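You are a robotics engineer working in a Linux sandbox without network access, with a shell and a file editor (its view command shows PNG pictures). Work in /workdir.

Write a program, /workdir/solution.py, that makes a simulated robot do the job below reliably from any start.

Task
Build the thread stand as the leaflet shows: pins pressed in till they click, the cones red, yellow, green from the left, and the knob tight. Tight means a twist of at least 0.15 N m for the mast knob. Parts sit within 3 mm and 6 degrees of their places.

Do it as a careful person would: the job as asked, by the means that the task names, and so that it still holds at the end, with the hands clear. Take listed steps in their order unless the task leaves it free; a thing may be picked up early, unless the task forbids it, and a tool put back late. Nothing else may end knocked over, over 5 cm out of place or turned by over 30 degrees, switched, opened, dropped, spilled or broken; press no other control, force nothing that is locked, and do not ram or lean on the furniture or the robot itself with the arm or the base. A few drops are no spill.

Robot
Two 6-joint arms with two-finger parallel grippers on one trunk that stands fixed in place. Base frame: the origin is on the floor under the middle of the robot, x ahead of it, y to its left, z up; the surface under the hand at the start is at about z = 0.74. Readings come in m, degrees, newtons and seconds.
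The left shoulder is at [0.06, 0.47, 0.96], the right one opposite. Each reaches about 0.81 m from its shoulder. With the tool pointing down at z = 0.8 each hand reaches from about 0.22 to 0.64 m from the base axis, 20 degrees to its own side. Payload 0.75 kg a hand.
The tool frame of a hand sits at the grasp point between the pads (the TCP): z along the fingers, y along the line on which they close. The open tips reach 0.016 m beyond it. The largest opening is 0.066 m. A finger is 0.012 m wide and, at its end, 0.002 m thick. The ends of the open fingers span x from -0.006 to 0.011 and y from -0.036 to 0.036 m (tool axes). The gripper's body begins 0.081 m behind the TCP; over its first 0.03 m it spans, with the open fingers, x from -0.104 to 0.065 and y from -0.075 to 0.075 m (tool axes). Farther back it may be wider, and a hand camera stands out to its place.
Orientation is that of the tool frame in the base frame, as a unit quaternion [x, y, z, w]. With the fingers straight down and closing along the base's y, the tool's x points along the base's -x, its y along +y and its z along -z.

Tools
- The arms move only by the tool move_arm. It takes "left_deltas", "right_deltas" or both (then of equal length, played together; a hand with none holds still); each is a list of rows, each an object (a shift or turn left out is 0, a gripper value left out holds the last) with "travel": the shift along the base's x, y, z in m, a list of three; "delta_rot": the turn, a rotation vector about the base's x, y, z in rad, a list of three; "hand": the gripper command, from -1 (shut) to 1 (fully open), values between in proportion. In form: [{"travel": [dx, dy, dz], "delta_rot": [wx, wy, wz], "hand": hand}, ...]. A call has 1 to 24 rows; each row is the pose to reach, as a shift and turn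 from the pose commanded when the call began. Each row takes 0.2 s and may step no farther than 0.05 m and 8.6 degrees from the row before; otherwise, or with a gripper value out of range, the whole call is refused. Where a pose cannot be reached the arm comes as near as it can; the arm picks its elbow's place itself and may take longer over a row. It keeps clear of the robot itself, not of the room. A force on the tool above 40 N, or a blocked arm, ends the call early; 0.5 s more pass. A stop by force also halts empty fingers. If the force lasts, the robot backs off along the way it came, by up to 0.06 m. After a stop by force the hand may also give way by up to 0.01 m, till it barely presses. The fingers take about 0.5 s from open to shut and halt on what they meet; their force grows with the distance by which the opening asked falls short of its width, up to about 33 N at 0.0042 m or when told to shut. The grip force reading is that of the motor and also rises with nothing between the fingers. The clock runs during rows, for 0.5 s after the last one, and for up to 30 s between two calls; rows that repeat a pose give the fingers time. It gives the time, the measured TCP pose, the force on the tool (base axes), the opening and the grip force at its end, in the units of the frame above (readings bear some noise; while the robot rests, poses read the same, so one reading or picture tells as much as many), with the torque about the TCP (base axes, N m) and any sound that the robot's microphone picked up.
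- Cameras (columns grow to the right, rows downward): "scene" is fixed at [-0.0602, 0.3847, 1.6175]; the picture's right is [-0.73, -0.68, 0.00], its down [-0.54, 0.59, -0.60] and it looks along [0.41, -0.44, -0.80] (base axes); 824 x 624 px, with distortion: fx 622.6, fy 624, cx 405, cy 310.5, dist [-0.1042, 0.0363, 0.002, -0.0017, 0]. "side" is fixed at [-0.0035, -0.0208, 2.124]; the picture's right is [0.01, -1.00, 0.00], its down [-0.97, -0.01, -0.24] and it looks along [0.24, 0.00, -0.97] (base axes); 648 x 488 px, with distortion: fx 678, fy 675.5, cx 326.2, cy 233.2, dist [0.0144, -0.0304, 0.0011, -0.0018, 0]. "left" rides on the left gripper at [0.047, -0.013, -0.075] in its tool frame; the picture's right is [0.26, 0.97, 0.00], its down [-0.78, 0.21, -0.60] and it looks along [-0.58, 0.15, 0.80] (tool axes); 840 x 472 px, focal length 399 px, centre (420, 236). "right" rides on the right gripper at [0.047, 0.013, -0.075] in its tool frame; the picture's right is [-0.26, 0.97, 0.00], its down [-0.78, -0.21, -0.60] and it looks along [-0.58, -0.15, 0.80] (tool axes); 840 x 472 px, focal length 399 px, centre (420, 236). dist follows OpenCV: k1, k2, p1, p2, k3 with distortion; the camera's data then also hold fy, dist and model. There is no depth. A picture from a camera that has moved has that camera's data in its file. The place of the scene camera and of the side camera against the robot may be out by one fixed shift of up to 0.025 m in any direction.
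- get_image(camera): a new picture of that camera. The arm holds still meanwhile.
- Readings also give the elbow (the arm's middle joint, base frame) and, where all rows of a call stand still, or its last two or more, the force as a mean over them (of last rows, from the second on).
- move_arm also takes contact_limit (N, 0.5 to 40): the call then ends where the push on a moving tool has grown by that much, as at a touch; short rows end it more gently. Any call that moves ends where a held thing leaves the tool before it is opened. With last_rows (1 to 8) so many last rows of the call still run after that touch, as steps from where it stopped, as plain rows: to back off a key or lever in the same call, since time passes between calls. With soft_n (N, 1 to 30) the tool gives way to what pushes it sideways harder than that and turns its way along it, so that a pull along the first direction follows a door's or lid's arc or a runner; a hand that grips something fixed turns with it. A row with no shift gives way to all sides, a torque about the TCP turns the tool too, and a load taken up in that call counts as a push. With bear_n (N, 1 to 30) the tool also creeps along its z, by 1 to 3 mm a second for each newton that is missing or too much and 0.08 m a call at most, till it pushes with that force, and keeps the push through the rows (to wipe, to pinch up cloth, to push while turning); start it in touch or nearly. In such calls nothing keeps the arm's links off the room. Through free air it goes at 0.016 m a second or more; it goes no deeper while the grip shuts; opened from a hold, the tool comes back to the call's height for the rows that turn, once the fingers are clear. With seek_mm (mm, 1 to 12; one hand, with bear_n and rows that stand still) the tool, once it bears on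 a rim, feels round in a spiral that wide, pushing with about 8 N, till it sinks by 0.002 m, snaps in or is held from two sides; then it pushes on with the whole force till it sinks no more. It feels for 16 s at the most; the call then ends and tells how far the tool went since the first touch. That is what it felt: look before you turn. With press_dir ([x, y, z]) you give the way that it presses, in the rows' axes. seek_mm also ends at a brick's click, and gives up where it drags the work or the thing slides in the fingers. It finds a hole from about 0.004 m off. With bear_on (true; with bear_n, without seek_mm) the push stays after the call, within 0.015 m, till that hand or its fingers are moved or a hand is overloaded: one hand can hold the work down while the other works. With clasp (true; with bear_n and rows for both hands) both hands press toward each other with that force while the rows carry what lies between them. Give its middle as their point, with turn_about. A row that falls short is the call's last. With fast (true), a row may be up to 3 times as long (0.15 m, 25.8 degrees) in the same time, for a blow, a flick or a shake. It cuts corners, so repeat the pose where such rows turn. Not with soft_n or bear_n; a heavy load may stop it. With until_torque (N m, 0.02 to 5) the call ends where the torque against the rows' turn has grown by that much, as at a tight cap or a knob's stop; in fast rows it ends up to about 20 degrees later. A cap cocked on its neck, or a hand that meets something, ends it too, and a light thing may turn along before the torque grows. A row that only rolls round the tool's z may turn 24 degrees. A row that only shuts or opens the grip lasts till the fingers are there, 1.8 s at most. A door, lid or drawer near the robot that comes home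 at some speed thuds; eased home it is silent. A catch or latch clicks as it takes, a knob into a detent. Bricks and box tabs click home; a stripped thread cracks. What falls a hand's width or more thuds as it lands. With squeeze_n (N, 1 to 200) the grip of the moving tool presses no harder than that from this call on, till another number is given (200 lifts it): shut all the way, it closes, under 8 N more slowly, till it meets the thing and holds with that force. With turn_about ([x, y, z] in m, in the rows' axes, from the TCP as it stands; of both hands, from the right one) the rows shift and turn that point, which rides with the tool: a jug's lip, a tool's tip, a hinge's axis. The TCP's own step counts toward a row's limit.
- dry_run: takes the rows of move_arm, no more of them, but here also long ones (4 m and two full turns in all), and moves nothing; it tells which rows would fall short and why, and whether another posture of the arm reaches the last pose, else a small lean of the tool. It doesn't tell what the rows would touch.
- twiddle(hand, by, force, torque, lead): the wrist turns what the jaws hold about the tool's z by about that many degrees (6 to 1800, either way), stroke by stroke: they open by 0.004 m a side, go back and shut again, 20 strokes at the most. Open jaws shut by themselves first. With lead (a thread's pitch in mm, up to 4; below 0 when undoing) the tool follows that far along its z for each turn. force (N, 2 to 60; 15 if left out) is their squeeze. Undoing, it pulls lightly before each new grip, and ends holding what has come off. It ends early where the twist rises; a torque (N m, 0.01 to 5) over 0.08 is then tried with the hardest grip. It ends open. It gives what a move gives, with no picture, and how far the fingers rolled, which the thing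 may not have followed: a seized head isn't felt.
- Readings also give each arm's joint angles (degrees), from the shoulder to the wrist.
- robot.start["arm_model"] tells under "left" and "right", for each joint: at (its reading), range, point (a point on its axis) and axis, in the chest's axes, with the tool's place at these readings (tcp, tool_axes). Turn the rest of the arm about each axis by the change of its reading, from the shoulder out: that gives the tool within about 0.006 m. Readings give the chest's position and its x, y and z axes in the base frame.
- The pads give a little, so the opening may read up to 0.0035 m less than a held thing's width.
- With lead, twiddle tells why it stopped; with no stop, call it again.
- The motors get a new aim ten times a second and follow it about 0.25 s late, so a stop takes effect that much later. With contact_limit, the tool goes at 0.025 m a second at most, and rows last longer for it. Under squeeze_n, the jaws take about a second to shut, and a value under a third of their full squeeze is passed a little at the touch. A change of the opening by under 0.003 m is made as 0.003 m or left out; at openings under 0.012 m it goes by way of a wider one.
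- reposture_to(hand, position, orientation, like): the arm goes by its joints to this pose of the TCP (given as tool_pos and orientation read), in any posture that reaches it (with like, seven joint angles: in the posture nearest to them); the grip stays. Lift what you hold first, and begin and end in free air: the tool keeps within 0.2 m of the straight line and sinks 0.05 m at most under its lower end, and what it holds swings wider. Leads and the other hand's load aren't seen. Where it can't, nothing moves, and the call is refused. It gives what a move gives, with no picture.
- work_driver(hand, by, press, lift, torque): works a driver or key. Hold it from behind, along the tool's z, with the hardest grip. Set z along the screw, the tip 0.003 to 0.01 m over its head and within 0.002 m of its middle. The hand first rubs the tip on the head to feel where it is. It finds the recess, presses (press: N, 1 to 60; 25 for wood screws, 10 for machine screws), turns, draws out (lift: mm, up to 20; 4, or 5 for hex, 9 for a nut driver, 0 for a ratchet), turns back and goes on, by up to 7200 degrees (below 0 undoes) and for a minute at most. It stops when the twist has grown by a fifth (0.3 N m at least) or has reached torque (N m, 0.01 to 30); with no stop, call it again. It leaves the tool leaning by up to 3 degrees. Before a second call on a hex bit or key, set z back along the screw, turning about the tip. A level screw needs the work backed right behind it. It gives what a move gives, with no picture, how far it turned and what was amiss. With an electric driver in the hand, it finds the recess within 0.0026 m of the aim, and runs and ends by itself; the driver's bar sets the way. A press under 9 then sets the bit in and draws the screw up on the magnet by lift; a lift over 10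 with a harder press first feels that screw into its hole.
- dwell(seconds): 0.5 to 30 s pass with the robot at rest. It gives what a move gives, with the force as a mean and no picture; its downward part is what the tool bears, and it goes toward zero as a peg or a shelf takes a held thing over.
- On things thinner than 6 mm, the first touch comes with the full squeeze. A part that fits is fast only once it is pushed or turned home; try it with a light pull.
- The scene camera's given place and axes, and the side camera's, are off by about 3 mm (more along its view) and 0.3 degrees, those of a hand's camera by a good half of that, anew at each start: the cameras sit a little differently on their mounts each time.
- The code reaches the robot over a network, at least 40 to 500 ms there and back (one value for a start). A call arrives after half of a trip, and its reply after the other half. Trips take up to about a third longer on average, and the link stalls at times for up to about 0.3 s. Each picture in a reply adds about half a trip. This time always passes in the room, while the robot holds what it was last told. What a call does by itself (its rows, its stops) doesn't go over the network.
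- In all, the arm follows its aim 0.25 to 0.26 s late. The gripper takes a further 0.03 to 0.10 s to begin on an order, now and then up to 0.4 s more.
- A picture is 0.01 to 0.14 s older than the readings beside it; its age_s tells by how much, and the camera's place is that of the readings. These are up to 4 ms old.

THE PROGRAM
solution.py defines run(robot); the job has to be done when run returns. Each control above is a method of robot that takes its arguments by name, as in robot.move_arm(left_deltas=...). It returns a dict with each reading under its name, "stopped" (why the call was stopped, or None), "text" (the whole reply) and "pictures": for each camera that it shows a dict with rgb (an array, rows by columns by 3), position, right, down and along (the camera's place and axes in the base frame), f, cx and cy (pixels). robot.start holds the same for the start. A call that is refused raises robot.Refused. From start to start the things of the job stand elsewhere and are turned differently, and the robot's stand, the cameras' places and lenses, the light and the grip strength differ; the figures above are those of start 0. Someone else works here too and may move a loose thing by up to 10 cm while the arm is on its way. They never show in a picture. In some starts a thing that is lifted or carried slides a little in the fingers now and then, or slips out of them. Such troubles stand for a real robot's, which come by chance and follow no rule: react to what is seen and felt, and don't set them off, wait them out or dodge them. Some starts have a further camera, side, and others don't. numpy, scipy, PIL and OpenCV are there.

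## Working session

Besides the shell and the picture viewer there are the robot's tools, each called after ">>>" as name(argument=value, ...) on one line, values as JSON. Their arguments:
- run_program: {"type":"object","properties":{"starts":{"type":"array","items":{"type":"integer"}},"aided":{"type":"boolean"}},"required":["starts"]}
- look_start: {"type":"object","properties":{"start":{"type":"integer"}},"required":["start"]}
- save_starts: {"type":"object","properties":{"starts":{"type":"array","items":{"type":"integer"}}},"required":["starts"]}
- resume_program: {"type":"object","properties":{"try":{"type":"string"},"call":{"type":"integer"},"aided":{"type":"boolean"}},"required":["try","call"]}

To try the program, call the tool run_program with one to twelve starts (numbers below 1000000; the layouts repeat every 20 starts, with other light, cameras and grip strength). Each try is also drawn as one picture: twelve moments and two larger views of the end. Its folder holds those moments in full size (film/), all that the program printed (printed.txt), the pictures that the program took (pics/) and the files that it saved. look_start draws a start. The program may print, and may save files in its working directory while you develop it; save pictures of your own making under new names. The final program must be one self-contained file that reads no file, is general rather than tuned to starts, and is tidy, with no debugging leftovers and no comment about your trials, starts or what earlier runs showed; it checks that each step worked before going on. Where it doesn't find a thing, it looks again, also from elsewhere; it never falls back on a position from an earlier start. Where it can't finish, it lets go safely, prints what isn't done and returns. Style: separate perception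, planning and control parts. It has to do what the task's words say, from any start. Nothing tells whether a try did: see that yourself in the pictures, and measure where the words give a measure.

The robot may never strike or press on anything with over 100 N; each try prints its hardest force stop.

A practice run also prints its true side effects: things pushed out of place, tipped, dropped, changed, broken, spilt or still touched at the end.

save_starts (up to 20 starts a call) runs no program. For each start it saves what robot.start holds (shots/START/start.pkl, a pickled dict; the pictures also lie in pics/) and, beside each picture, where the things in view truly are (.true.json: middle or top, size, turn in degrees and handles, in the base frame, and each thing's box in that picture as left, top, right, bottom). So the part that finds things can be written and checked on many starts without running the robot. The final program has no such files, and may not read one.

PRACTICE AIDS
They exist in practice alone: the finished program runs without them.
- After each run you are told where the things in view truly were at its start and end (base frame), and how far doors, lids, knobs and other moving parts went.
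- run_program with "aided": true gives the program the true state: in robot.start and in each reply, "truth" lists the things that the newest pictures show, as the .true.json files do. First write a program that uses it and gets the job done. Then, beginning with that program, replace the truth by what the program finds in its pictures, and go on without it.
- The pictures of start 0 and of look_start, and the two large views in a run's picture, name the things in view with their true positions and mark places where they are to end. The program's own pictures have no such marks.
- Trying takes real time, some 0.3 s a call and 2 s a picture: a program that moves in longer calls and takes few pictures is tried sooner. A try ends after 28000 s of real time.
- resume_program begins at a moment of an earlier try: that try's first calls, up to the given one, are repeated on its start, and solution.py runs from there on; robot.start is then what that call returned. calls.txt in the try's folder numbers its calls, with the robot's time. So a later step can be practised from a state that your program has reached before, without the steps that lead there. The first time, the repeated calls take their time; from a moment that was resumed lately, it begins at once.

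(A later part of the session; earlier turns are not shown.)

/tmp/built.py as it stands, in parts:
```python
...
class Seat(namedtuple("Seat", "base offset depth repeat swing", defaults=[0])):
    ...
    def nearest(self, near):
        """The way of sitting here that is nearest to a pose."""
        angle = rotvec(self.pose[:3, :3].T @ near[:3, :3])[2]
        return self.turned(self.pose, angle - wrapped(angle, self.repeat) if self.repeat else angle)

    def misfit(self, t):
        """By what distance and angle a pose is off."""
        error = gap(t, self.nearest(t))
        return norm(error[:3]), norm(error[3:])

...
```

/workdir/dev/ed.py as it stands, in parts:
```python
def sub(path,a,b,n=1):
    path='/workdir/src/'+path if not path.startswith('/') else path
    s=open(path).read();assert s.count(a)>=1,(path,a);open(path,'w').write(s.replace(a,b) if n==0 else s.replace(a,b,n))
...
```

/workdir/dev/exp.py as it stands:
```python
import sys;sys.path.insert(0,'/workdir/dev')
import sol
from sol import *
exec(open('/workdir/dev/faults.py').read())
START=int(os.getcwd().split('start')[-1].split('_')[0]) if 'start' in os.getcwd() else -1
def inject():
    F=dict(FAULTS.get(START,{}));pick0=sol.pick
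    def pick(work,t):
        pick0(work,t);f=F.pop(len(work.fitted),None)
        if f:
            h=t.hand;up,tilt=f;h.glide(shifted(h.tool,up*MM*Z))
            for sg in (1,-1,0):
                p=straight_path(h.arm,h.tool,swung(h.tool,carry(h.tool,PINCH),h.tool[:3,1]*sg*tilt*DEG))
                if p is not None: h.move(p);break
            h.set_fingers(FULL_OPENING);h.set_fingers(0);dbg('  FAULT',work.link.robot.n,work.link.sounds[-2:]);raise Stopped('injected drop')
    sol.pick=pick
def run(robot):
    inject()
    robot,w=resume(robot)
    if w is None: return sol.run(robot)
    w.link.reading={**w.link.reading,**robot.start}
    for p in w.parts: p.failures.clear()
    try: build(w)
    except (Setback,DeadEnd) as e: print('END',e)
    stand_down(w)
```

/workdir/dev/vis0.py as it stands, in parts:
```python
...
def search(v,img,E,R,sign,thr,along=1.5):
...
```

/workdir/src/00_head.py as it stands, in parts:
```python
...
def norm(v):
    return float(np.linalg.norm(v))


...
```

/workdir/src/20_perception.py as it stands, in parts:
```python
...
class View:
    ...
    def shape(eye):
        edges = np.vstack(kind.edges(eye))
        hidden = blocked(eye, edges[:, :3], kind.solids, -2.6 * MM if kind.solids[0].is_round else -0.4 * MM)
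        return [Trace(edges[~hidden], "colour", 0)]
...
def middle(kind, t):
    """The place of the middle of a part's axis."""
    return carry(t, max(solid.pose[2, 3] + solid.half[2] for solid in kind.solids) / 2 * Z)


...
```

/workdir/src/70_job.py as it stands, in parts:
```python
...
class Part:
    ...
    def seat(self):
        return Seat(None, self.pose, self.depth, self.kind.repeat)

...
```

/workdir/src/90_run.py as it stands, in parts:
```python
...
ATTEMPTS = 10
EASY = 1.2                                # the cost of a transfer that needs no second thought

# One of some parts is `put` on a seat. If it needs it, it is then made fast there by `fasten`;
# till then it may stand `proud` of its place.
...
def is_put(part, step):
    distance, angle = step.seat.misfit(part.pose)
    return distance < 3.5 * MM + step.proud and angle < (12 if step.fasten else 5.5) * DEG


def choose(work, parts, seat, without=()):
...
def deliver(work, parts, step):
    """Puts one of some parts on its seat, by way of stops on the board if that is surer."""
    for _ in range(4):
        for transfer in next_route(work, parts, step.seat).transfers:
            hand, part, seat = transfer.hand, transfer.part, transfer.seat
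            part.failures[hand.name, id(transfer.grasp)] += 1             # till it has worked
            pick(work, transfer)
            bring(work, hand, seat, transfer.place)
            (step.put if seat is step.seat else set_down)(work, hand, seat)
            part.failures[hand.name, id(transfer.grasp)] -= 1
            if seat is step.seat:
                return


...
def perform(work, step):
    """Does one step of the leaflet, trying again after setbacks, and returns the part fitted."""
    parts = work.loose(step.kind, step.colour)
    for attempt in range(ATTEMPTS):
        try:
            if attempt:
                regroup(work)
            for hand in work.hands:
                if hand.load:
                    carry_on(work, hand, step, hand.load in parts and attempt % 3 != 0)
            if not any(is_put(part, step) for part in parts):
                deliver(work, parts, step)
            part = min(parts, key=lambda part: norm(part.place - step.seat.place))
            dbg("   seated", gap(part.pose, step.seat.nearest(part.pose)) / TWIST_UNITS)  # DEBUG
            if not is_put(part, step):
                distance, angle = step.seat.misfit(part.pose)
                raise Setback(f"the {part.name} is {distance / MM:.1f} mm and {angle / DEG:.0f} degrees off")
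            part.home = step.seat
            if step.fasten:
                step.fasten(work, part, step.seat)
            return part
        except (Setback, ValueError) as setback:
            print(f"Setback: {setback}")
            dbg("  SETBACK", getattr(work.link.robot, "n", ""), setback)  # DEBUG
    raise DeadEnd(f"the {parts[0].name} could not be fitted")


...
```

```bash
cd /workdir; cp -r src /tmp/src_039; cat dev/ed.py; python - <<'E'
import sys;sys.path.insert(0,'dev')
from ed import *
f='src/90_run.py'
sub(f,'''EASY = 1.2                                # the cost of a transfer that needs no second thought
''','''EASY = 1.2                                # the cost of a transfer that needs no second thought
CONE_ASIDE = 2 * MM                       # how much of its play on the holder a cone may use up
''')
sub(f,'''    distance, angle = step.seat.misfit(part.pose)
    return distance < 3.5 * MM + step.proud and''','''    distance, angle = step.seat.misfit(part.pose)
    if part.kind is CONE and norm((middle(CONE, part.pose) - step.seat.place)[:2]) > CONE_ASIDE:
        return False
    return distance < 3.5 * MM + step.proud and''')
sub(f,'''            part.failures[hand.name, id(transfer.grasp)] -= 1
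            if seat is step.seat:
''','''            if seat is not step.seat or is_put(part, step):
                part.failures[hand.name, id(transfer.grasp)] -= 1
            if seat is step.seat:
''')
sub(f,'''step.seat.nearest(part.pose)) / TWIST_UNITS)  # DEBUG''','''step.seat.nearest(part.pose)) / TWIST_UNITS, "mid", (middle(part.kind, part.pose) - step.seat.place)[:2] / MM, getattr(work.link.robot, "n", ""))  # DEBUG''')
E
sed -i 's/^def run(robot):$/def run(robot):\n    sol.CONE_ASIDE=1.0*MM/' dev/exp.py; tail -12 dev/exp.py; cat dev/resume.txt; diff -r /tmp/src_039 src
```

```text
def sub(path,a,b,n=1):
    path='/workdir/src/'+path if not path.startswith('/') else path
    s=open(path).read();assert s.count(a)>=1,(path,a);open(path,'w').write(s.replace(a,b) if n==0 else s.replace(a,b,n))
def between(path,a,b,new):
    """replaces from the start of a up to (not including) b"""
    path='/workdir/src/'+path
    s=open(path).read();i=s.index(a);j=s.index(b,i+len(a)) if b else len(s);open(path,'w').write(s[:i]+new+s[j:])
            h.set_fingers(FULL_OPENING);h.set_fingers(0);dbg('  FAULT',work.link.robot.n,work.link.sounds[-2:]);raise Stopped('injected drop')
    sol.pick=pick
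def run(robot):
    sol.CONE_ASIDE=1.0*MM
    inject()
    robot,w=resume(robot)
    if w is None: return sol.run(robot)
    w.link.reading={**w.link.reading,**robot.start}
    for p in w.parts: p.failures.clear()
    try: build(w)
    except (Setback,DeadEnd) as e: print('END',e)
    stand_down(w)
032_start0 963Traceback (most recent call last):
  File "<stdin>", line 4, in <module>
  File "/workdir/dev/ed.py", line 3, in sub
    s=open(path).read();assert s.count(a)>=1,(path,a);open(path,'w').write(s.replace(a,b) if n==0 else s.replace(a,b,n))
      ~~~~^^^^^^
FileNotFoundError: [Errno 2] No such file or directory: '/workdir/src/src/90_run.py'
```

```bash
cd /workdir; python - <<'E'
import sys;sys.path.insert(0,'dev')
from ed import *
f='90_run.py'
sub(f,'''EASY = 1.2                                # the cost of a transfer that needs no second thought
''','''EASY = 1.2                                # the cost of a transfer that needs no second thought
CONE_ASIDE = 2 * MM                       # how much of its play on the holder a cone may use up
''')
sub(f,'''    distance, angle = step.seat.misfit(part.pose)
    return distance < 3.5 * MM + step.proud and''','''    distance, angle = step.seat.misfit(part.pose)
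    if part.kind is CONE and norm((middle(CONE, part.pose) - step.seat.place)[:2]) > CONE_ASIDE:
        return False
    return distance < 3.5 * MM + step.proud and''')
sub(f,'''            part.failures[hand.name, id(transfer.grasp)] -= 1
            if seat is step.seat:
''','''            if seat is not step.seat or is_put(part, step):
                part.failures[hand.name, id(transfer.grasp)] -= 1
            if seat is step.seat:
''')
sub(f,'''step.seat.nearest(part.pose)) / TWIST_UNITS)  # DEBUG''','''step.seat.nearest(part.pose)) / TWIST_UNITS, "mid", (middle(part.kind, part.pose) - step.seat.place)[:2] / MM, getattr(work.link.robot, "n", ""))  # DEBUG''')
E
diff -r /tmp/src_039 src; cat dev/lib.py
```

```text
diff -r /tmp/src_039/90_run.py src/90_run.py
8a9
> CONE_ASIDE = 2 * MM                       # how much of its play on the holder a cone may use up
34a36,37
>     if part.kind is CONE and norm((middle(CONE, part.pose) - step.seat.place)[:2]) > CONE_ASIDE:
>         return False
90c93,94
<             part.failures[hand.name, id(transfer.grasp)] -= 1
---
>             if seat is not step.seat or is_put(part, step):
>                 part.failures[hand.name, id(transfer.grasp)] -= 1
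161c165
<             dbg("   seated", gap(part.pose, step.seat.nearest(part.pose)) / TWIST_UNITS)  # DEBUG
---
>             dbg("   seated", gap(part.pose, step.seat.nearest(part.pose)) / TWIST_UNITS, "mid", (middle(part.kind, part.pose) - step.seat.place)[:2] / MM, getattr(work.link.robot, "n", ""))  # DEBUG
import glob,pickle,sys
for _f in sorted(glob.glob('/workdir/src/*.py')): exec(compile(open(_f).read(),_f,'exec'))
np.set_printoptions(precision=2,suppress=True,linewidth=200)
def draw(view,items,scale=1,mask=True):
    """items: (edges or points, pose, colour)"""
    im=np.uint8(view.rgb[:,:,::-1]).copy()
    if mask:
        cs,_=cv2.findContours(view.hidden,cv2.RETR_LIST,cv2.CHAIN_APPROX_NONE);cv2.drawContours(im,cs,-1,(0,255,255),1)
    if scale!=1: im=cv2.resize(im,None,fx=scale,fy=scale,interpolation=cv2.INTER_CUBIC)
    for e,t,c in items:
        if len(e)==0: continue
        for u in view.project(carry(t,np.asarray(e)[:,:3])):
            if np.abs(u).max()<5000: cv2.circle(im,tuple(np.int32(np.rint((u+.5)*scale-.5))),1,c,-1)
    return im
def tile(ims,cols,out='/tmp/m.png'):
    H=max(i.shape[0] for i in ims);W=max(i.shape[1] for i in ims)
    ims=[cv2.copyMakeBorder(i,0,H-i.shape[0],0,W-i.shape[1],0) for i in ims]
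    while len(ims)%cols: ims.append(np.zeros_like(ims[0]))
    cv2.imwrite(out,np.vstack([np.hstack(ims[i:i+cols]) for i in range(0,len(ims),cols)]))
def up(im): return cv2.rotate(im,cv2.ROTATE_180)
def cviews(run):
    V,T=pickle.load(open('/workdir/'+run+'/cv.pkl','rb'));out=[]
    for n,d in V:
        v=View.__new__(View);v.__dict__=d;v.rgb=np.float32(v.rgb);v.channels={"colour":v.rgb};v.screens=[];v.name=n;out.append(v)
    D={(t['name'],tuple(t['centre'])):t for tt in T if tt for t in tt}
    b=np.array([k[1] for k in D if k[0]=='stand base'][0]);b[2]=.749
    return out,[(k[0],np.array(k[1])-b,t) for k,t in D.items()]
def rect(v,origin,ex,ey,xr,yr,s=6,grid=10):
    """plane picture; xr,yr in mm; ey points up"""
    xs=np.arange(xr[0],xr[1],1/s);ys=np.arange(yr[1],yr[0],-1/s);a,b=np.meshgrid(xs,ys)
    P=origin+(a[...,None]*ex+b[...,None]*ey)*MM;u=np.float32(v.project(P))
    im=np.uint8(np.clip(cv2.remap(v.rgb,u[...,0],u[...,1],cv2.INTER_CUBIC),0,255))[:,:,::-1].copy()
    if grid:
        for x in range(int(np.ceil(xr[0]/grid))*grid,xr[1],grid):
            for y in range(int(np.ceil(yr[0]/grid))*grid,yr[1],grid):
                cv2.circle(im,(int((x-xr[0])*s),int((yr[1]-y)*s)),2 if x and y else 3,(255,0,0) if x and y else (255,0,255),-1)
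    return im
_shown=[0]
def show(views,kind,t):
    """saves crops of the views with the fitted outline"""
    ims=[]
    for v in views:
        e=part_shape(kind)(carry(inverse(t),v.eye))[0].edges
        if not len(e): continue
        u=v.project(carry(t,e[:,:3]));s=v.sees(carry(t,e[:,:3]))
        im=draw(v,[(e[s],t,(0,0,255)),(e[~s],t,(255,128,0))],2,False)
        lo=np.clip(2*u.min(0)-70,0,2*v.size-80).astype(int);hi=np.clip(2*u.max(0)+70,lo+80,2*v.size).astype(int)
        c=up(im[lo[1]:hi[1],lo[0]:hi[0]]);k=min(400/c.shape[0],500/c.shape[1]);ims.append(cv2.resize(c,None,fx=k,fy=k,interpolation=cv2.INTER_AREA))
    if ims and 'runs' in os.getcwd(): _shown[0]+=1;tile(ims,len(ims),'s%03d.jpg'%_shown[0]);return 's%03d'%_shown[0]
import os
def dbg(*a):
    if 'runs' in os.getcwd():
        with open('dbg.txt','a') as f: print(*a,file=f)
    else: print(*a)
TRUE_NAMES={'pin':'spool pin','holder':'cone holder','cone':'serger cone','mast':'square mast','thread guide':'thread guide','knob':'mast knob'}
def tload(h,kind=None):
    kind=kind or (h.load and h.load.kind)
    r=h.link.reading;T=[t for t in r.get('truth',[]) if kind and t['name']==TRUE_NAMES[kind.name]]
    if not T: return ''
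    t=min(T,key=lambda t:norm(np.array(t['centre'])-r[h.name+'_tool_pos']));return (t['centre'],t.get('tilt'),t.get('yaw'))
def checkpoint(w):
    import sol
    if 'runs' in os.getcwd() and hasattr(w.link.robot,'n'): sol.Pk(open(f'ck{w.link.robot.n}.pkl','wb')).dump(w)
def dump_survey(w,views):
    import sol,copy
    d=os.environ.get('SURVEY_DIR') or ('.' if 'runs' in os.getcwd() else None)
    if d is None or not hasattr(w.link.robot,'n'): return
    V=[]
    for v in views:
        u=copy.copy(v);u.rgb=cv2.imencode('.png',np.uint8(v.rgb))[1];u.channels={};u.screens=[];V.append(u)
    r=w.link.reading;w.link.reading={k:x for k,x in r.items() if k!='pictures'}
    sol.Pk(open(f'{d}/rc{w.link.robot.n}.pkl','wb')).dump((w,V));w.link.reading=r
```

>>> run_program(starts=[27,28,29], aided=true)

```text
start 27: the program ran to its end; ended at 1987 s after 1093 calls; force stops 0; side effects: none; picture: runs/040_start27/film.png
truly, at the start (base frame, m): cone holder middle [0.348, -0.144, 0.764], turned -78.0 degrees; serger cone middle [0.428, 0.256, 0.801], turned 88.0 degrees; cone holder middle [0.38, -0.232, 0.764], turned 9.0 degrees; serger cone middle [0.501, 0.287, 0.801], turned 89.0 degrees; cone holder middle [0.321, -0.329, 0.764], turned -141.0 degrees; serger cone middle [0.321, 0.238, 0.801], turned -105.0 degrees; square mast middle [0.43, -0.238, 0.766], turned 3.0 degrees; thread guide middle [0.509, -0.235, 0.763], turned 90.0 degrees; spool pin middle [0.27, -0.17, 0.795], turned -90.0 degrees; spool pin middle [0.27, -0.23, 0.795], turned -90.0 degrees; spool pin middle [0.27, -0.29, 0.795], turned -90.0 degrees; mast knob middle [0.346, 0.311, 0.757], turned -54.0 degrees; stand base middle [0.372, 0.03, 0.772], turned -90.0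 degrees; cone stand board middle [0.38, 0.03, 0.751], turned -90.0 degrees; thread stand leaflet middle [0.627, 0.041, 0.883], turned -90.0 degrees
truly, at the end (base frame, m): cone holder middle [0.352, 0.115, 0.78], turned -179.0 degrees; serger cone middle [0.352, 0.116, 0.817], turned 73.0 degrees; cone holder middle [0.352, 0.03, 0.78], turned 106.0 degrees; serger cone middle [0.352, 0.031, 0.817], turned 59.0 degrees; cone holder middle [0.351, -0.054, 0.78], turned -115.0 degrees; serger cone middle [0.352, -0.055, 0.817], turned -75.0 degrees; square mast middle [0.415, 0.03, 0.868], turned -2.0 degrees; thread guide middle [0.386, 0.03, 0.954], turned -90.0 degrees; spool pin middle [0.352, 0.115, 0.798], turned -37.0 degrees; spool pin middle [0.352, 0.03, 0.798], turned -124.0 degrees; spool pin middle [0.352, -0.055, 0.798], turned -75.0 degrees; mast knob middle [0.415, 0.03, 0.967], turned -16.0 degrees; orange t-shirt middle [0.371, 0.576, 0.777], its own corners (two of the hem, then the upper outer ends) [[0.375, 0.497, 0.746], [0.367, 0.569, 0.746], [0.469, 0.625, 0.746], [0.294, 0.521, 0.746]], the middle of its top edge [0.394, 0.66, 0.75], 20% lying open; dryer basket middle [0.38, 0.573, 0.785], turned 0.0 degrees
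Setback: the green cone is 2.3 mm and 1 degrees off
The thread stand is built.

start 28: the program ran to its end; ended at 1987 s after 1062 calls; force stops 0; side effects: none; picture: runs/040_start28/film.png
truly, at the start (base frame, m): cone holder middle [0.337, -0.144, 0.764], turned -117.0 degrees; serger cone middle [0.441, 0.237, 0.801], turned 26.0 degrees; cone holder middle [0.345, -0.24, 0.764], turned -90.0 degrees; serger cone middle [0.529, 0.316, 0.801], turned 30.0 degrees; cone holder middle [0.345, -0.31, 0.764], turned -90.0 degrees; serger cone middle [0.328, 0.252, 0.801], turned -148.0 degrees; square mast middle [0.43, -0.238, 0.766], turned 2.0 degrees; thread guide middle [0.509, -0.235, 0.763], turned 90.0 degrees; spool pin middle [0.27, -0.17, 0.795], turned -90.0 degrees; spool pin middle [0.27, -0.23, 0.795], turned -90.0 degrees; spool pin middle [0.27, -0.29, 0.795], turned -90.0 degrees; mast knob middle [0.332, 0.338, 0.757], turned -138.0 degrees; stand base middle [0.372, 0.03, 0.772], turned -90.0 degrees; cone stand board middle [0.38, 0.03, 0.751], turned -90.0 degrees; thread stand leaflet middle [0.625, 0.03, 0.883], turned -90.0 degrees
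truly, at the end (base frame, m): cone holder middle [0.352, 0.031, 0.78], turned -120.0 degrees; serger cone middle [0.352, 0.116, 0.817], turned -5.0 degrees; cone holder middle [0.353, 0.114, 0.78], turned -155.0 degrees; serger cone middle [0.352, 0.029, 0.817], turned 0.0 degrees; cone holder middle [0.351, -0.055, 0.78], turned -76.0 degrees; serger cone middle [0.352, -0.055, 0.817], turned -105.0 degrees; square mast middle [0.412, 0.03, 0.868], turned 0.0 degrees; thread guide middle [0.384, 0.033, 0.951], turned -97.0 degrees; spool pin middle [0.352, 0.115, 0.798], turned -152.0 degrees; spool pin middle [0.352, 0.03, 0.798], turned -111.0 degrees; spool pin middle [0.352, -0.055, 0.798], turned -80.0 degrees; mast knob middle [0.332, 0.338, 0.757], turned -138.0 degrees; orange t-shirt middle [0.371, 0.576, 0.777], its own corners (two of the hem, then the upper outer ends) [[0.375, 0.497, 0.746], [0.367, 0.569, 0.746], [0.469, 0.625, 0.746], [0.294, 0.521, 0.746]], the middle of its top edge [0.394, 0.66, 0.75], 20% lying open; dryer basket middle [0.38, 0.573, 0.785], turned 0.0 degrees
Setback: the green cone is 2.0 mm and 1 degrees off
Setback: the thread guide is not where it should be
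Not finished, as the thread guide cannot be found. Not fitted: thread guide, knob.

start 29: the program ran to its end; ended at 1682 s after 1024 calls; force stops 0; side effects: none; picture: runs/040_start29/film.png
truly, at the start (base frame, m): cone holder middle [0.414, -0.111, 0.764], turned 36.0 degrees; serger cone middle [0.484, 0.286, 0.801], turned 85.0 degrees; cone holder middle [0.389, -0.198, 0.764], turned -70.0 degrees; serger cone middle [0.52, 0.39, 0.801], turned -90.0 degrees; cone holder middle [0.395, -0.26, 0.764], turned -90.0 degrees; serger cone middle [0.327, 0.273, 0.801], turned -14.0 degrees; square mast middle [0.48, -0.188, 0.766], turned 1.0 degrees; thread guide middle [0.559, -0.185, 0.763], turned 90.0 degrees; spool pin middle [0.32, -0.12, 0.795], turned -90.0 degrees; spool pin middle [0.32, -0.18, 0.795], turned -90.0 degrees; spool pin middle [0.32, -0.24, 0.795], turned -90.0 degrees; mast knob middle [0.437, 0.406, 0.757], turned -86.0 degrees; stand base middle [0.422, 0.08, 0.772], turned -90.0 degrees; cone stand board middle [0.43, 0.08, 0.751], turned -90.0 degrees; thread stand leaflet middle [0.675, 0.08, 0.883], turned -90.0 degrees
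truly, at the end (base frame, m): cone holder middle [0.403, 0.08, 0.78], turned 100.0 degrees; serger cone middle [0.402, 0.165, 0.817], turned 71.0 degrees; cone holder middle [0.402, -0.004, 0.78], turned 16.0 degrees; serger cone middle [0.403, 0.08, 0.817], turned -120.0 degrees; cone holder middle [0.402, 0.165, 0.78], turned -89.0 degrees; serger cone middle [0.402, -0.005, 0.817], turned 32.0 degrees; square mast middle [0.465, 0.08, 0.868], turned 90.0 degrees; thread guide middle [0.436, 0.08, 0.954], turned -90.0 degrees; spool pin middle [0.402, 0.165, 0.798], turned -120.0 degrees; spool pin middle [0.402, 0.08, 0.798], turned -133.0 degrees; spool pin middle [0.402, -0.005, 0.798], turned -122.0 degrees; mast knob middle [0.465, 0.08, 0.967], turned 116.0 degrees; orange t-shirt middle [0.421, 0.626, 0.777], its own corners (two of the hem, then the upper outer ends) [[0.425, 0.547, 0.746], [0.417, 0.619, 0.746], [0.519, 0.675, 0.746], [0.344, 0.571, 0.746]], the middle of its top edge [0.444, 0.71, 0.75], 20% lying open; dryer basket middle [0.43, 0.623, 0.785], turned 0.0 degrees
The thread stand is built.
```

```bash
cd /workdir; for s in 27 28 29; do echo == $s; grep -E "STEP [6-9]|seated" runs/040_start$s/dbg.txt | sed -n '7,14p'; done; echo; sed -n '/STEP 9/,$p' runs/040_start28/dbg.txt | cut -c1-220
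```

```text
== 27
STEP 6 cone 526 908.7
   seated [ 0.52  0.56  0.92 -0.32 -0.89 -0.  ] mid [-0.13  0.89] 591
STEP 7 cone 591 1007.7
   seated [ 0.31  0.26  1.44  0.26 -1.22  0.01] mid [-0.29  0.62] 667
STEP 8 cone 667 1128.6
   seated [-0.74  1.86  1.23  0.68  0.36  0.  ] mid [-0.88  1.89] 729
   seated [-0.12 -0.33  1.39  0.36  0.47  0.  ] mid [-0.27 -0.47] 800
STEP 9 mast 800 1340.9
== 28
STEP 6 cone 476 839.0
   seated [ 0.15  0.46  0.64 -0.7  -1.26  0.  ] mid [-0.2   0.79] 549
STEP 7 cone 549 954.0
   seated [ 0.61 -1.09  1.23  0.35 -0.83  0.01] mid [ 0.13 -0.93] 616
STEP 8 cone 616 1064.4
   seated [-0.53  1.89  0.6   0.1  -0.92  0.  ] mid [-1.01  2.04] 686
   seated [-0.1   0.19  0.9   0.66 -0.35  0.  ] mid [-0.26 -0.11] 762
STEP 9 mast 762 1297.9
== 29
STEP 6 cone 499 755.3
   seated [-0.37  0.1   0.6  -0.55 -0.94 -0.  ] mid [-0.43 -0.03] 572
STEP 7 cone 572 851.6
   seated [ 0.19 -0.24  1.01  1.07 -0.76 -0.  ] mid [ 0.21 -0.27] 638
STEP 8 cone 638 941.1
   seated [ 0.46  0.7   0.71  1.26 -1.27  0.01] mid [0.23 0.66] 701
STEP 9 mast 701 1032.4
   seated [ 0.22 -0.83  0.69 -0.88 -0.09  0.36] mid [0.06 0.75] 758

STEP 9 mast 762 1297.9
  fetch mast right 0.15 0.04 [ 10.1   31.24 114.5   53.59  43.01  56.84] [ 70.71  43.56  65.3  -61.86  63.12  97.96] 
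   sight mast 0.53 73 [-1.07 -0.88  0.05 -0.13 -0.02 -0.43] [0] s044
   width 0.0133 hold err [ 0.22 -0.1  -0.19  0.05 -0.04  0.18]
   sight mast 0.85 241 [ 0.14 -0.25 -1.48 -0.13 -0.08  1.37] [1, 1, 0] s045
    peck [0. 0. 0.] [-0.34 -0.31 33.23] 1.7
      lower 0.0 [ 0.11 -0.1  31.55] 0.6 ([0.414, 0.03, 0.899], 0, -1.0)
      lower 0.0 [ 0.19  0.67 29.66] 0.3 ([0.415, 0.031, 0.897], 0, -1.0)
      lower 0.0 [-0.13  0.17 27.03] -0.9 ([0.415, 0.03, 0.894], 0, -1.0)
      lower 0.0 [ 0.1   0.02 25.72] -1.0 ([0.415, 0.031, 0.893], 0, -1.0)
      lower 0.0 [ 0.09 -0.1  25.72] 0.4 ([0.415, 0.031, 0.893], 0, -1.0)
      lower 0.4 [ 0.11  0.11 25.12] 2.8 ([0.415, 0.031, 0.892], 1, -1.0)
      lower 0.8 [ 0.59  0.64 22.71] 3.3 ([0.415, 0.031, 0.89], 1, -1.0)
      lower 0.0 [ 0.24  0.28 20.93] 1.4 ([0.415, 0.031, 0.888], 0, -2.0)
      lower 0.0 [ 0.52  0.94 17.03] 1.7 ([0.415, 0.03, 0.884], 0, -1.0)
      lower 0.0 [ 0.68  0.24 10.78] 2.1 ([0.415, 0.03, 0.878], 0, -2.0)
      lower 0.0 [0.71 0.16 5.48] 0.2 ([0.415, 0.031, 0.873], 0, -2.0)
      lower 0.0 [0.48 0.48 2.1 ] -0.6 ([0.415, 0.03, 0.869], 0, -2.0)
      lower 0.0 [0.76 0.24 0.68] 2.7 ([0.415, 0.031, 0.868], 0, -2.0)
      lower 1.0 [1.29 0.66 0.79] 4.2 ([0.415, 0.031, 0.868], 1, -1.0)
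      lower 2.3 [2.14 0.74 0.7 ] 6.4 ([0.415, 0.031, 0.868], 1, -1.0)
   sight mast 0.82 228 [ 0.55  0.63  0.85  0.14 -0.17  1.6 ] [1, 0] s046
   seated [ 0.55  0.63  0.85  0.14 -0.17  1.6 ] mid [0.25 0.37] 810
STEP 10 thread guide 810 1380.2
  fetch thread guide right 1.24 0.92 [ 39.84  52.79  63.6  -19.36  78.78 -42.55] [ 48.74  37.99  53.63  13.12  72.16 137.61] 
   sight thread guide 0.82 127 [-0.22  0.06  0.03  0.05  0.05  0.06] [0] s047
   width 0.023 hold err [ 0.87  0.39  0.99  0.77 -0.55  0.51]
   sight thread guide 0.64 378 [ 0.91 -0.55  2.08  0.22 -0.75 -0.12] [0, 0, 0] s048
   sight mast 0.78 164 [ 0.15  0.01  0.62  0.07 -0.07 -3.23] [0, 0, 0] s049
    peck [0. 0. 0.] [ 0.2  -0.12 25.08] 3.3
      lower 0.0 [ 0.3  -0.03 24.49] 2.0 ([0.386, 0.031, 0.977], 1, -93.0)
      lower 0.5 [ 0.36 -0.19 22.66] 2.5 ([0.386, 0.031, 0.975], 1, -93.0)
      lower 0.0 [-0.    0.11 22.45] 3.1 ([0.385, 0.031, 0.975], 1, -93.0)
      lower 0.7 [-0.17  0.35 20.73] 3.5 ([0.385, 0.032, 0.973], 1, -93.0)
      lower 0.0 [-0.01  0.47 20.61] 1.5 ([0.385, 0.032, 0.973], 1, -93.0)
      lower 0.7 [ 0.14  0.6  17.52] 2.2 ([0.385, 0.032, 0.97], 1, -93.0)
      lower 0.0 [ 0.36  1.   17.66] 2.4 ([0.386, 0.032, 0.97], 1, -93.0)
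      lower 0.8 [-0.31  0.59 15.55] 2.0 ([0.385, 0.032, 0.968], 1, -93.0)
      lower 0.0 [-0.11  0.22 14.7 ] 3.2 ([0.385, 0.032, 0.967], 1, -93.0)
      lower 0.4 [-0.35  0.03 11.32] 3.7 ([0.385, 0.031, 0.963], 1, -93.0)
      lower 0.0 [-0.11  0.49 11.38] 4.9 ([0.385, 0.032, 0.963], 1, -93.0)
      lower 0.8 [ 0.04  0.75 11.3 ] 5.9 ([0.385, 0.032, 0.963], 1, -93.0)
      lower 1.6 [ 0.34  1.14 11.35] 6.4 ([0.386, 0.032, 0.963], 1, -93.0)
      lower 2.5 [ 0.04  1.02 11.29] 6.8 ([0.385, 0.032, 0.963], 2, -93.0)
      lower 3.3 [ 0.48  0.33 11.22] 3.5 ([0.386, 0.032, 0.963], 2, -93.0)
      lower 4.3 [-0.21 -1.02 11.2 ] 3.9 ([0.385, 0.03, 0.963], 1, -93.0)
      lower 5.2 [ 0.04 -1.48 11.22] 5.4 ([0.385, 0.03, 0.963], 1, -93.0)
      lower 6.3 [ 1.05 -2.65 10.99] 10.7 ([0.386, 0.028, 0.963], 1, -93.0)
      lower 0.0 [ 0.45 -0.55 13.2 ] 0.6 ([0.385, 0.031, 0.966], 1, -93.0)
      lower 0.0 [ 1.31  1.69 20.34] 3.4 ([0.387, 0.032, 0.972], 1, -93.0)
      lower 0.0 [ 0.29 -0.27 12.53] -0.8 ([0.386, 0.032, 0.965], 1, -93.0)
      lower 0.0 [ 0.56  0.03 10.12] -2.7 ([0.386, 0.032, 0.963], 2, -93.0)
      lower 0.0 [0.5  0.93 8.81] 2.7 ([0.387, 0.033, 0.962], 1, -93.0)
      lower 0.0 [0.13 0.25 6.79] 3.6 ([0.386, 0.033, 0.96], 2, -93.0)
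      lower 0.0 [0.07 0.19 5.25] 4.1 ([0.386, 0.033, 0.958], 2, -93.0)
      lower 0.0 [0.07 0.04 4.82] 1.9 ([0.386, 0.032, 0.957], 2, -93.0)
      lower 0.0 [ 0.71  0.77 20.42] 1.1 ([0.385, 0.032, 0.972], 1, -92.0)
      lower 0.9 [ 0.8  -1.61 15.66] 2.5 ([0.385, 0.029, 0.968], 1, -92.0)
      lower 0.0 [-0.66  0.01 14.79] 2.7 ([0.383, 0.031, 0.967], 1, -92.0)
      lower 0.4 [-0.33  0.17 14.6 ] 2.5 ([0.384, 0.031, 0.966], 1, -92.0)
      lower 1.2 [-0.06  0.49 14.73] 2.3 ([0.384, 0.031, 0.966], 1, -92.0)
      lower 2.1 [ 0.02  0.47 12.72] 1.7 ([0.384, 0.031, 0.965], 1, -92.0)
      lower 0.0 [-0.2  -0.48 11.1 ] 1.6 ([0.384, 0.03, 0.963], 1, -92.0)
      lower 0.0 [ 0.29 -0.06 11.07] 3.0 ([0.384, 0.031, 0.963], 1, -92.0)
      lower 0.8 [ 0.1  -0.11 11.04] 3.9 ([0.384, 0.031, 0.963], 1, -92.0)
      lower 1.6 [ 0.29 -0.19 11.07] 5.4 ([0.384, 0.031, 0.963], 1, -92.0)
      lower 2.4 [ 0.64  0.13 11.11] 5.4 ([0.385, 0.031, 0.963], 2, -92.0)
      lower 3.3 [ 0.39 -0.25 11.  ] 7.9 ([0.385, 0.03, 0.963], 2, -92.0)
      lower 0.0 [-0.66  0.51 11.14] -2.9 ([0.386, 0.031, 0.964], 1, -93.0)
      lower 0.8 [ 0.11  0.74 11.09] -2.7 ([0.387, 0.031, 0.964], 1, -93.0)
      lower 1.5 [ 0.2   0.72 11.09] 3.0 ([0.387, 0.031, 0.964], 1, -93.0)
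      lower 0.0 [ 1.27  1.34 18.29] -2.4 ([0.386, 0.034, 0.971], 1, -93.0)
      lower 1.0 [ 0.12 -0.52 17.74] 1.4 ([0.385, 0.032, 0.97], 1, -93.0)
      lower 0.0 [-0.43 -0.29 15.43] 3.6 ([0.384, 0.029, 0.968], 1, -92.0)
      lower 0.0 [-0.47 -0.33 11.33] -2.7 ([0.384, 0.029, 0.964], 1, -92.0)
      lower 0.0 [ 0.52  0.45 11.1 ] 6.0 ([0.385, 0.03, 0.964], 1, -92.0)
      lower 0.0 [-1.59 -0.65 10.38] -3.0 ([0.385, 0.031, 0.963], 1, -92.0)
      lower 0.0 [-0.78 -0.34  8.92] -2.3 ([0.386, 0.031, 0.961], 1, -92.0)
      lower 0.0 [-0.09  0.61  7.08] -3.0 ([0.387, 0.032, 0.96], 1, -92.0)
      lower 0.0 [0.38 0.89 7.34] 0.0 ([0.387, 0.032, 0.96], 1, -92.0)
      lower 0.9 [1.92 1.73 7.82] 3.2 ([0.389, 0.033, 0.96], 1, -92.0)
      lower 0.0 [-0.78 -0.37 18.32] 1.4 ([0.383, 0.032, 0.97], 1, -93.0)
      lower 0.6 [-0.82 -0.83 17.  ] 1.8 ([0.383, 0.031, 0.969], 1, -93.0)
      lower 0.0 [-0.37 -0.71 14.82] 3.5 ([0.383, 0.032, 0.967], 0, -93.0)
      lower 0.0 [-0.32  0.02 13.29] 2.2 ([0.383, 0.032, 0.965], 1, -93.0)
      lower 0.0 [-0.05 -0.2  10.98] 2.6 ([0.383, 0.032, 0.963], 1, -93.0)
      lower 0.0 [-0.31 -0.08 11.02] 3.3 ([0.383, 0.032, 0.963], 1, -93.0)
      lower 0.8 [-0.27 -0.01 11.03] 3.0 ([0.383, 0.032, 0.963], 1, -93.0)
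      lower 1.6 [-0.22  0.58 11.02] 5.4 ([0.383, 0.033, 0.963], 1, -93.0)
      lower 0.0 [-0.34 -0.04 10.99] -0.4 ([0.386, 0.03, 0.963], 1, -93.0)
      lower 0.0 [-0.09  0.29 11.03] 1.3 ([0.386, 0.03, 0.963], 1, -93.0)
      lower 0.0 [ 0.42  0.43 15.71] 2.9 ([0.386, 0.034, 0.968], 1, -93.0)
   sight thread guide 0.34 316 [ 0.06  0.13 -4.9  -1.37  1.02 -0.03] [1, 1] s050
  SETBACK 917 the thread guide is not where it should be
   identify thread guide []
   identify thread guide []
```

View /workdir/runs/040_start28/film.png

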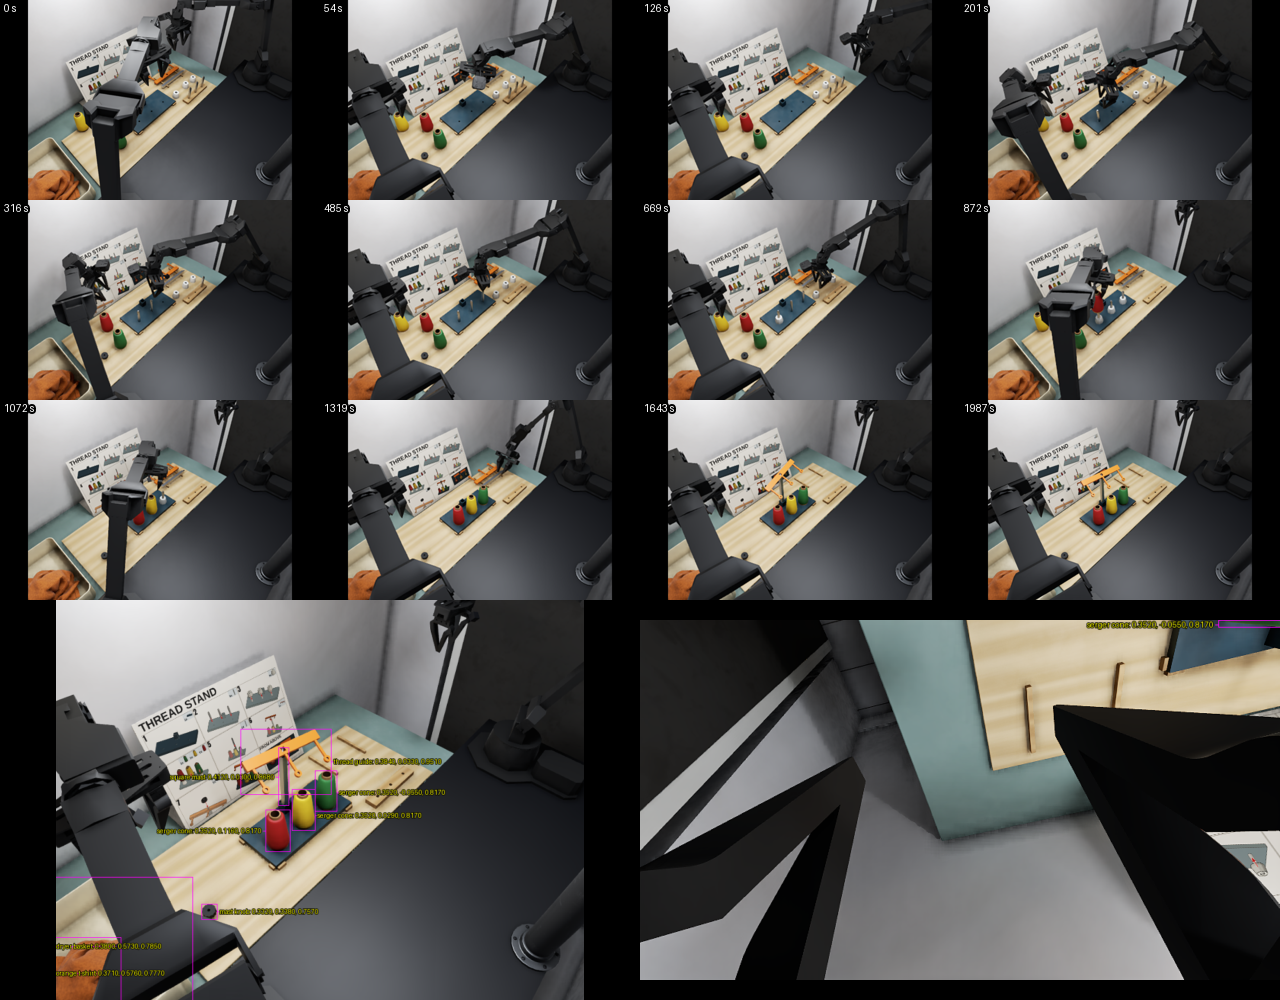

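```bash
cd /workdir; cat > dev/thread.py <<'E'
import sys,glob,re
for run in sorted(glob.glob(sys.argv[1])):
    try: D=open(run+'/dbg.txt').read()
    except: continue
    m=re.search(r'STEP 10 .*?(?=STEP 11|\Z)',D,re.S)
    if not m: continue
    L=m.group(0).split('\n');out=[];last=None;pk=False
    for l in L:
        if 'peck' in l: out.append('|');pk=True;last=None
        elif 'lower' in l and pk:
            v=[float(x) for x in re.search(r'\[([^\]]*)\]',l).group(1).split()]
            t=re.search(r'\(\[([^\]]*)\]',l);tz=round((float(t.group(1).split(',')[2])-.954)*1000) if t else None
            if last and v[2]>last[0]+1.5: out.append('%.1f(%s)'%last)
            last=(v[2],tz)
        elif 'sight' in l and pk and last: out.append('%.1f(%s)'%last);last=None;pk=False
        elif 'SETBACK' in l: out.append('['+l.strip()[8:50]+']')
        elif 'seated' in l: out.append('ok')
    s=[l.strip()[6:] for l in L if 'sight mast' in l][-1:]
    print(run[5:],' '.join(out),'   ',s[0][:62] if s else '')
E
python dev/thread.py 'runs/03[3-9]*'; python dev/thread.py 'runs/040*'
```

```text
034_start1 [no hand can bring the thread guide to its ] [no hand can bring the thread guide to its ] [the left arm has no way to its goal] [the left arm has no way to its goal] [the left arm has no way to its goal] [the left arm has no way to its goal] [the left arm has no way to its goal] [the left arm has no way to its goal]     
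034_start10 [no hand can bring the thread guide to its ] [no hand can bring the thread guide to its ] [no hand can bring the thread guide to its ] [no hand can bring the thread guide to its ] [no hand can bring the thread guide to its ] [no hand can bring the thread guide to its ] [no hand can bring the thread guide to its ] [no hand can bring the thread guide to its ]     
034_start11 [no hand can bring the thread guide to its ] [no hand can bring the thread guide to its ] [no hand can bring the thread guide to its ] [no hand can bring the thread guide to its ] [no hand can bring the thread guide to its ] [no hand can bring the thread guide to its ] [no hand can bring the thread guide to its ] [no hand can bring the thread guide to its ]     
034_start2 [no hand can bring the thread guide to its ] [no hand can bring the thread guide to its ] [no hand can bring the thread guide to its ] [no hand can bring the thread guide to its ] [no hand can bring the thread guide to its ] [no hand can bring the thread guide to its ] [no hand can bring the thread guide to its ] [no hand can bring the thread guide to its ]     
035_start13 | 1.9(1) ok     mast 0.78 88 [-0.1  -0.54  0.31  0.91 -0.03  0.2 ] [0, 0, 0] s
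035_start14 | 1.4(1) ok     mast 0.77 112 [-0.15 -0.57  0.39  1.11 -0.1  -0.69] [0, 0, 0] 
035_start3 | 1.0(1) ok     mast 0.78 167 [-0.02 -0.45 -0.51 -0.12 -0.14 -1.51] [0, 0, 0] 
035_start4 | 0.9(0) ok     mast 0.85 80 [-0.13 -0.09  0.19  0.67  0.02 -0.22] [0, 0, 0] s
035_start5 | 1.5(1) ok     mast 0.81 137 [ 0.29 -0.18 -0.04 -0.03 -0.22 -1.27] [0, 0, 0] 
036_start17 | 1.2(1) ok     mast 0.81 112 [ 0.21 -0.14  0.02  0.16 -0.08 -2.23] [0, 0, 0] 
036_start8 | 2.3(1) ok     mast 0.83 119 [ 0.14 -0.13  0.51  0.06 -0.06 -2.92] [0, 0, 0] 
036_start9 | 1.6(1) ok     mast 0.71 111 [ 0.02  0.03  0.24  0.01  0.04 -2.11] [0, 0, 0] 
037_start15 | 1.7(1) ok     mast 0.77 84 [ 0.08  0.02 -0.07 -0.09 -0.35  0.74] [0, 0, 0] s
037_start20 [866 injected drop] | 2.7(1) ok     mast 0.74 99 [-0.05  0.32  0.3  -0.07 -0.03 -1.2 ] [0, 0, 0] s
038_start16 [1119 injected drop] | 1.2(0) ok     mast 0.83 126 [ 0.28 -0.25  0.33  0.1  -0.2  -1.15] [0, 0, 0] 
038_start18 [953 injected drop] | 2.1(1) ok     mast 0.78 134 [ 0.07 -0.19  0.31  0.08 -0.03 -1.26] [0, 0, 0] 
038_start19 [933 injected drop] | 2.2(1) ok     mast 0.76 116 [ 0.28 -0.05 -0.14  0.16 -0.21 -3.3 ] [0, 0, 0] 
038_start22 [917 no hand can bring the thread guide to ] [921 no hand can bring the thread guide to ] [925 no hand can bring the thread guide to ] [929 no hand can bring the thread guide to ] [933 no hand can bring the thread guide to ] [937 no hand can bring the thread guide to ] [941 no hand can bring the thread guide to ] [945 no hand can bring the thread guide to ]     
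039_start21 [908 injected drop] | 0.7(1) ok     mast 0.85 131 [ 0.22 -0.19  0.48  0.   -0.1  -1.35] [0, 0, 0] 
039_start22 | 1.8(1) ok     mast 0.71 124 [ 0.08 -0.03  0.42  0.08 -0.06 -3.32] [0, 0, 0] 
039_start23 [900 injected drop] | 1.4(0) ok     mast 0.81 112 [ 0.14 -0.09  0.14  0.17 -0.04 -2.69] [0, 0, 0] 
039_start24 [935 the right arm stopped in row 8 (right ] | 2.7(1) ok     mast 0.8 117 [-0.17 -0.11  0.34  0.07  0.06 -2.06] [0, 0, 0] s
039_start25 | 1.0(1) ok     mast 0.8 131 [ 0.3  -0.33  0.66 -0.28 -0.12 -4.13] [0, 0, 0] s
040_start27 | 1.5(1) ok     mast 0.8 133 [ 0.32  0.05  0.57  0.14 -0.25 -1.47] [0, 0, 0] s
040_start28 | 11.0(9) 13.2(12) 4.8(3) 11.1(10) 7.8(6) 11.0(9) 15.7(14) [917 the thread guide is not where it shoul]     mast 0.78 164 [ 0.15  0.01  0.62  0.07 -0.07 -3.23] [0, 0, 0] 
040_start29 | 1.0(1) ok     mast 0.76 117 [-0.02  0.03  0.53 -0.01 -0.13 -1.42] [0, 0, 0] 
```

```bash
cd /workdir; python - <<'E'
import cv2,numpy as np
ims=[cv2.imread(f'runs/040_start28/s0{n}.jpg') for n in (46,48,49,50)]
W=max(i.shape[1] for i in ims)
cv2.imwrite('/tmp/m.png',np.vstack([cv2.copyMakeBorder(i,0,4,0,W-i.shape[1],0) for i in ims]))
E
```

```text
(no output)
```

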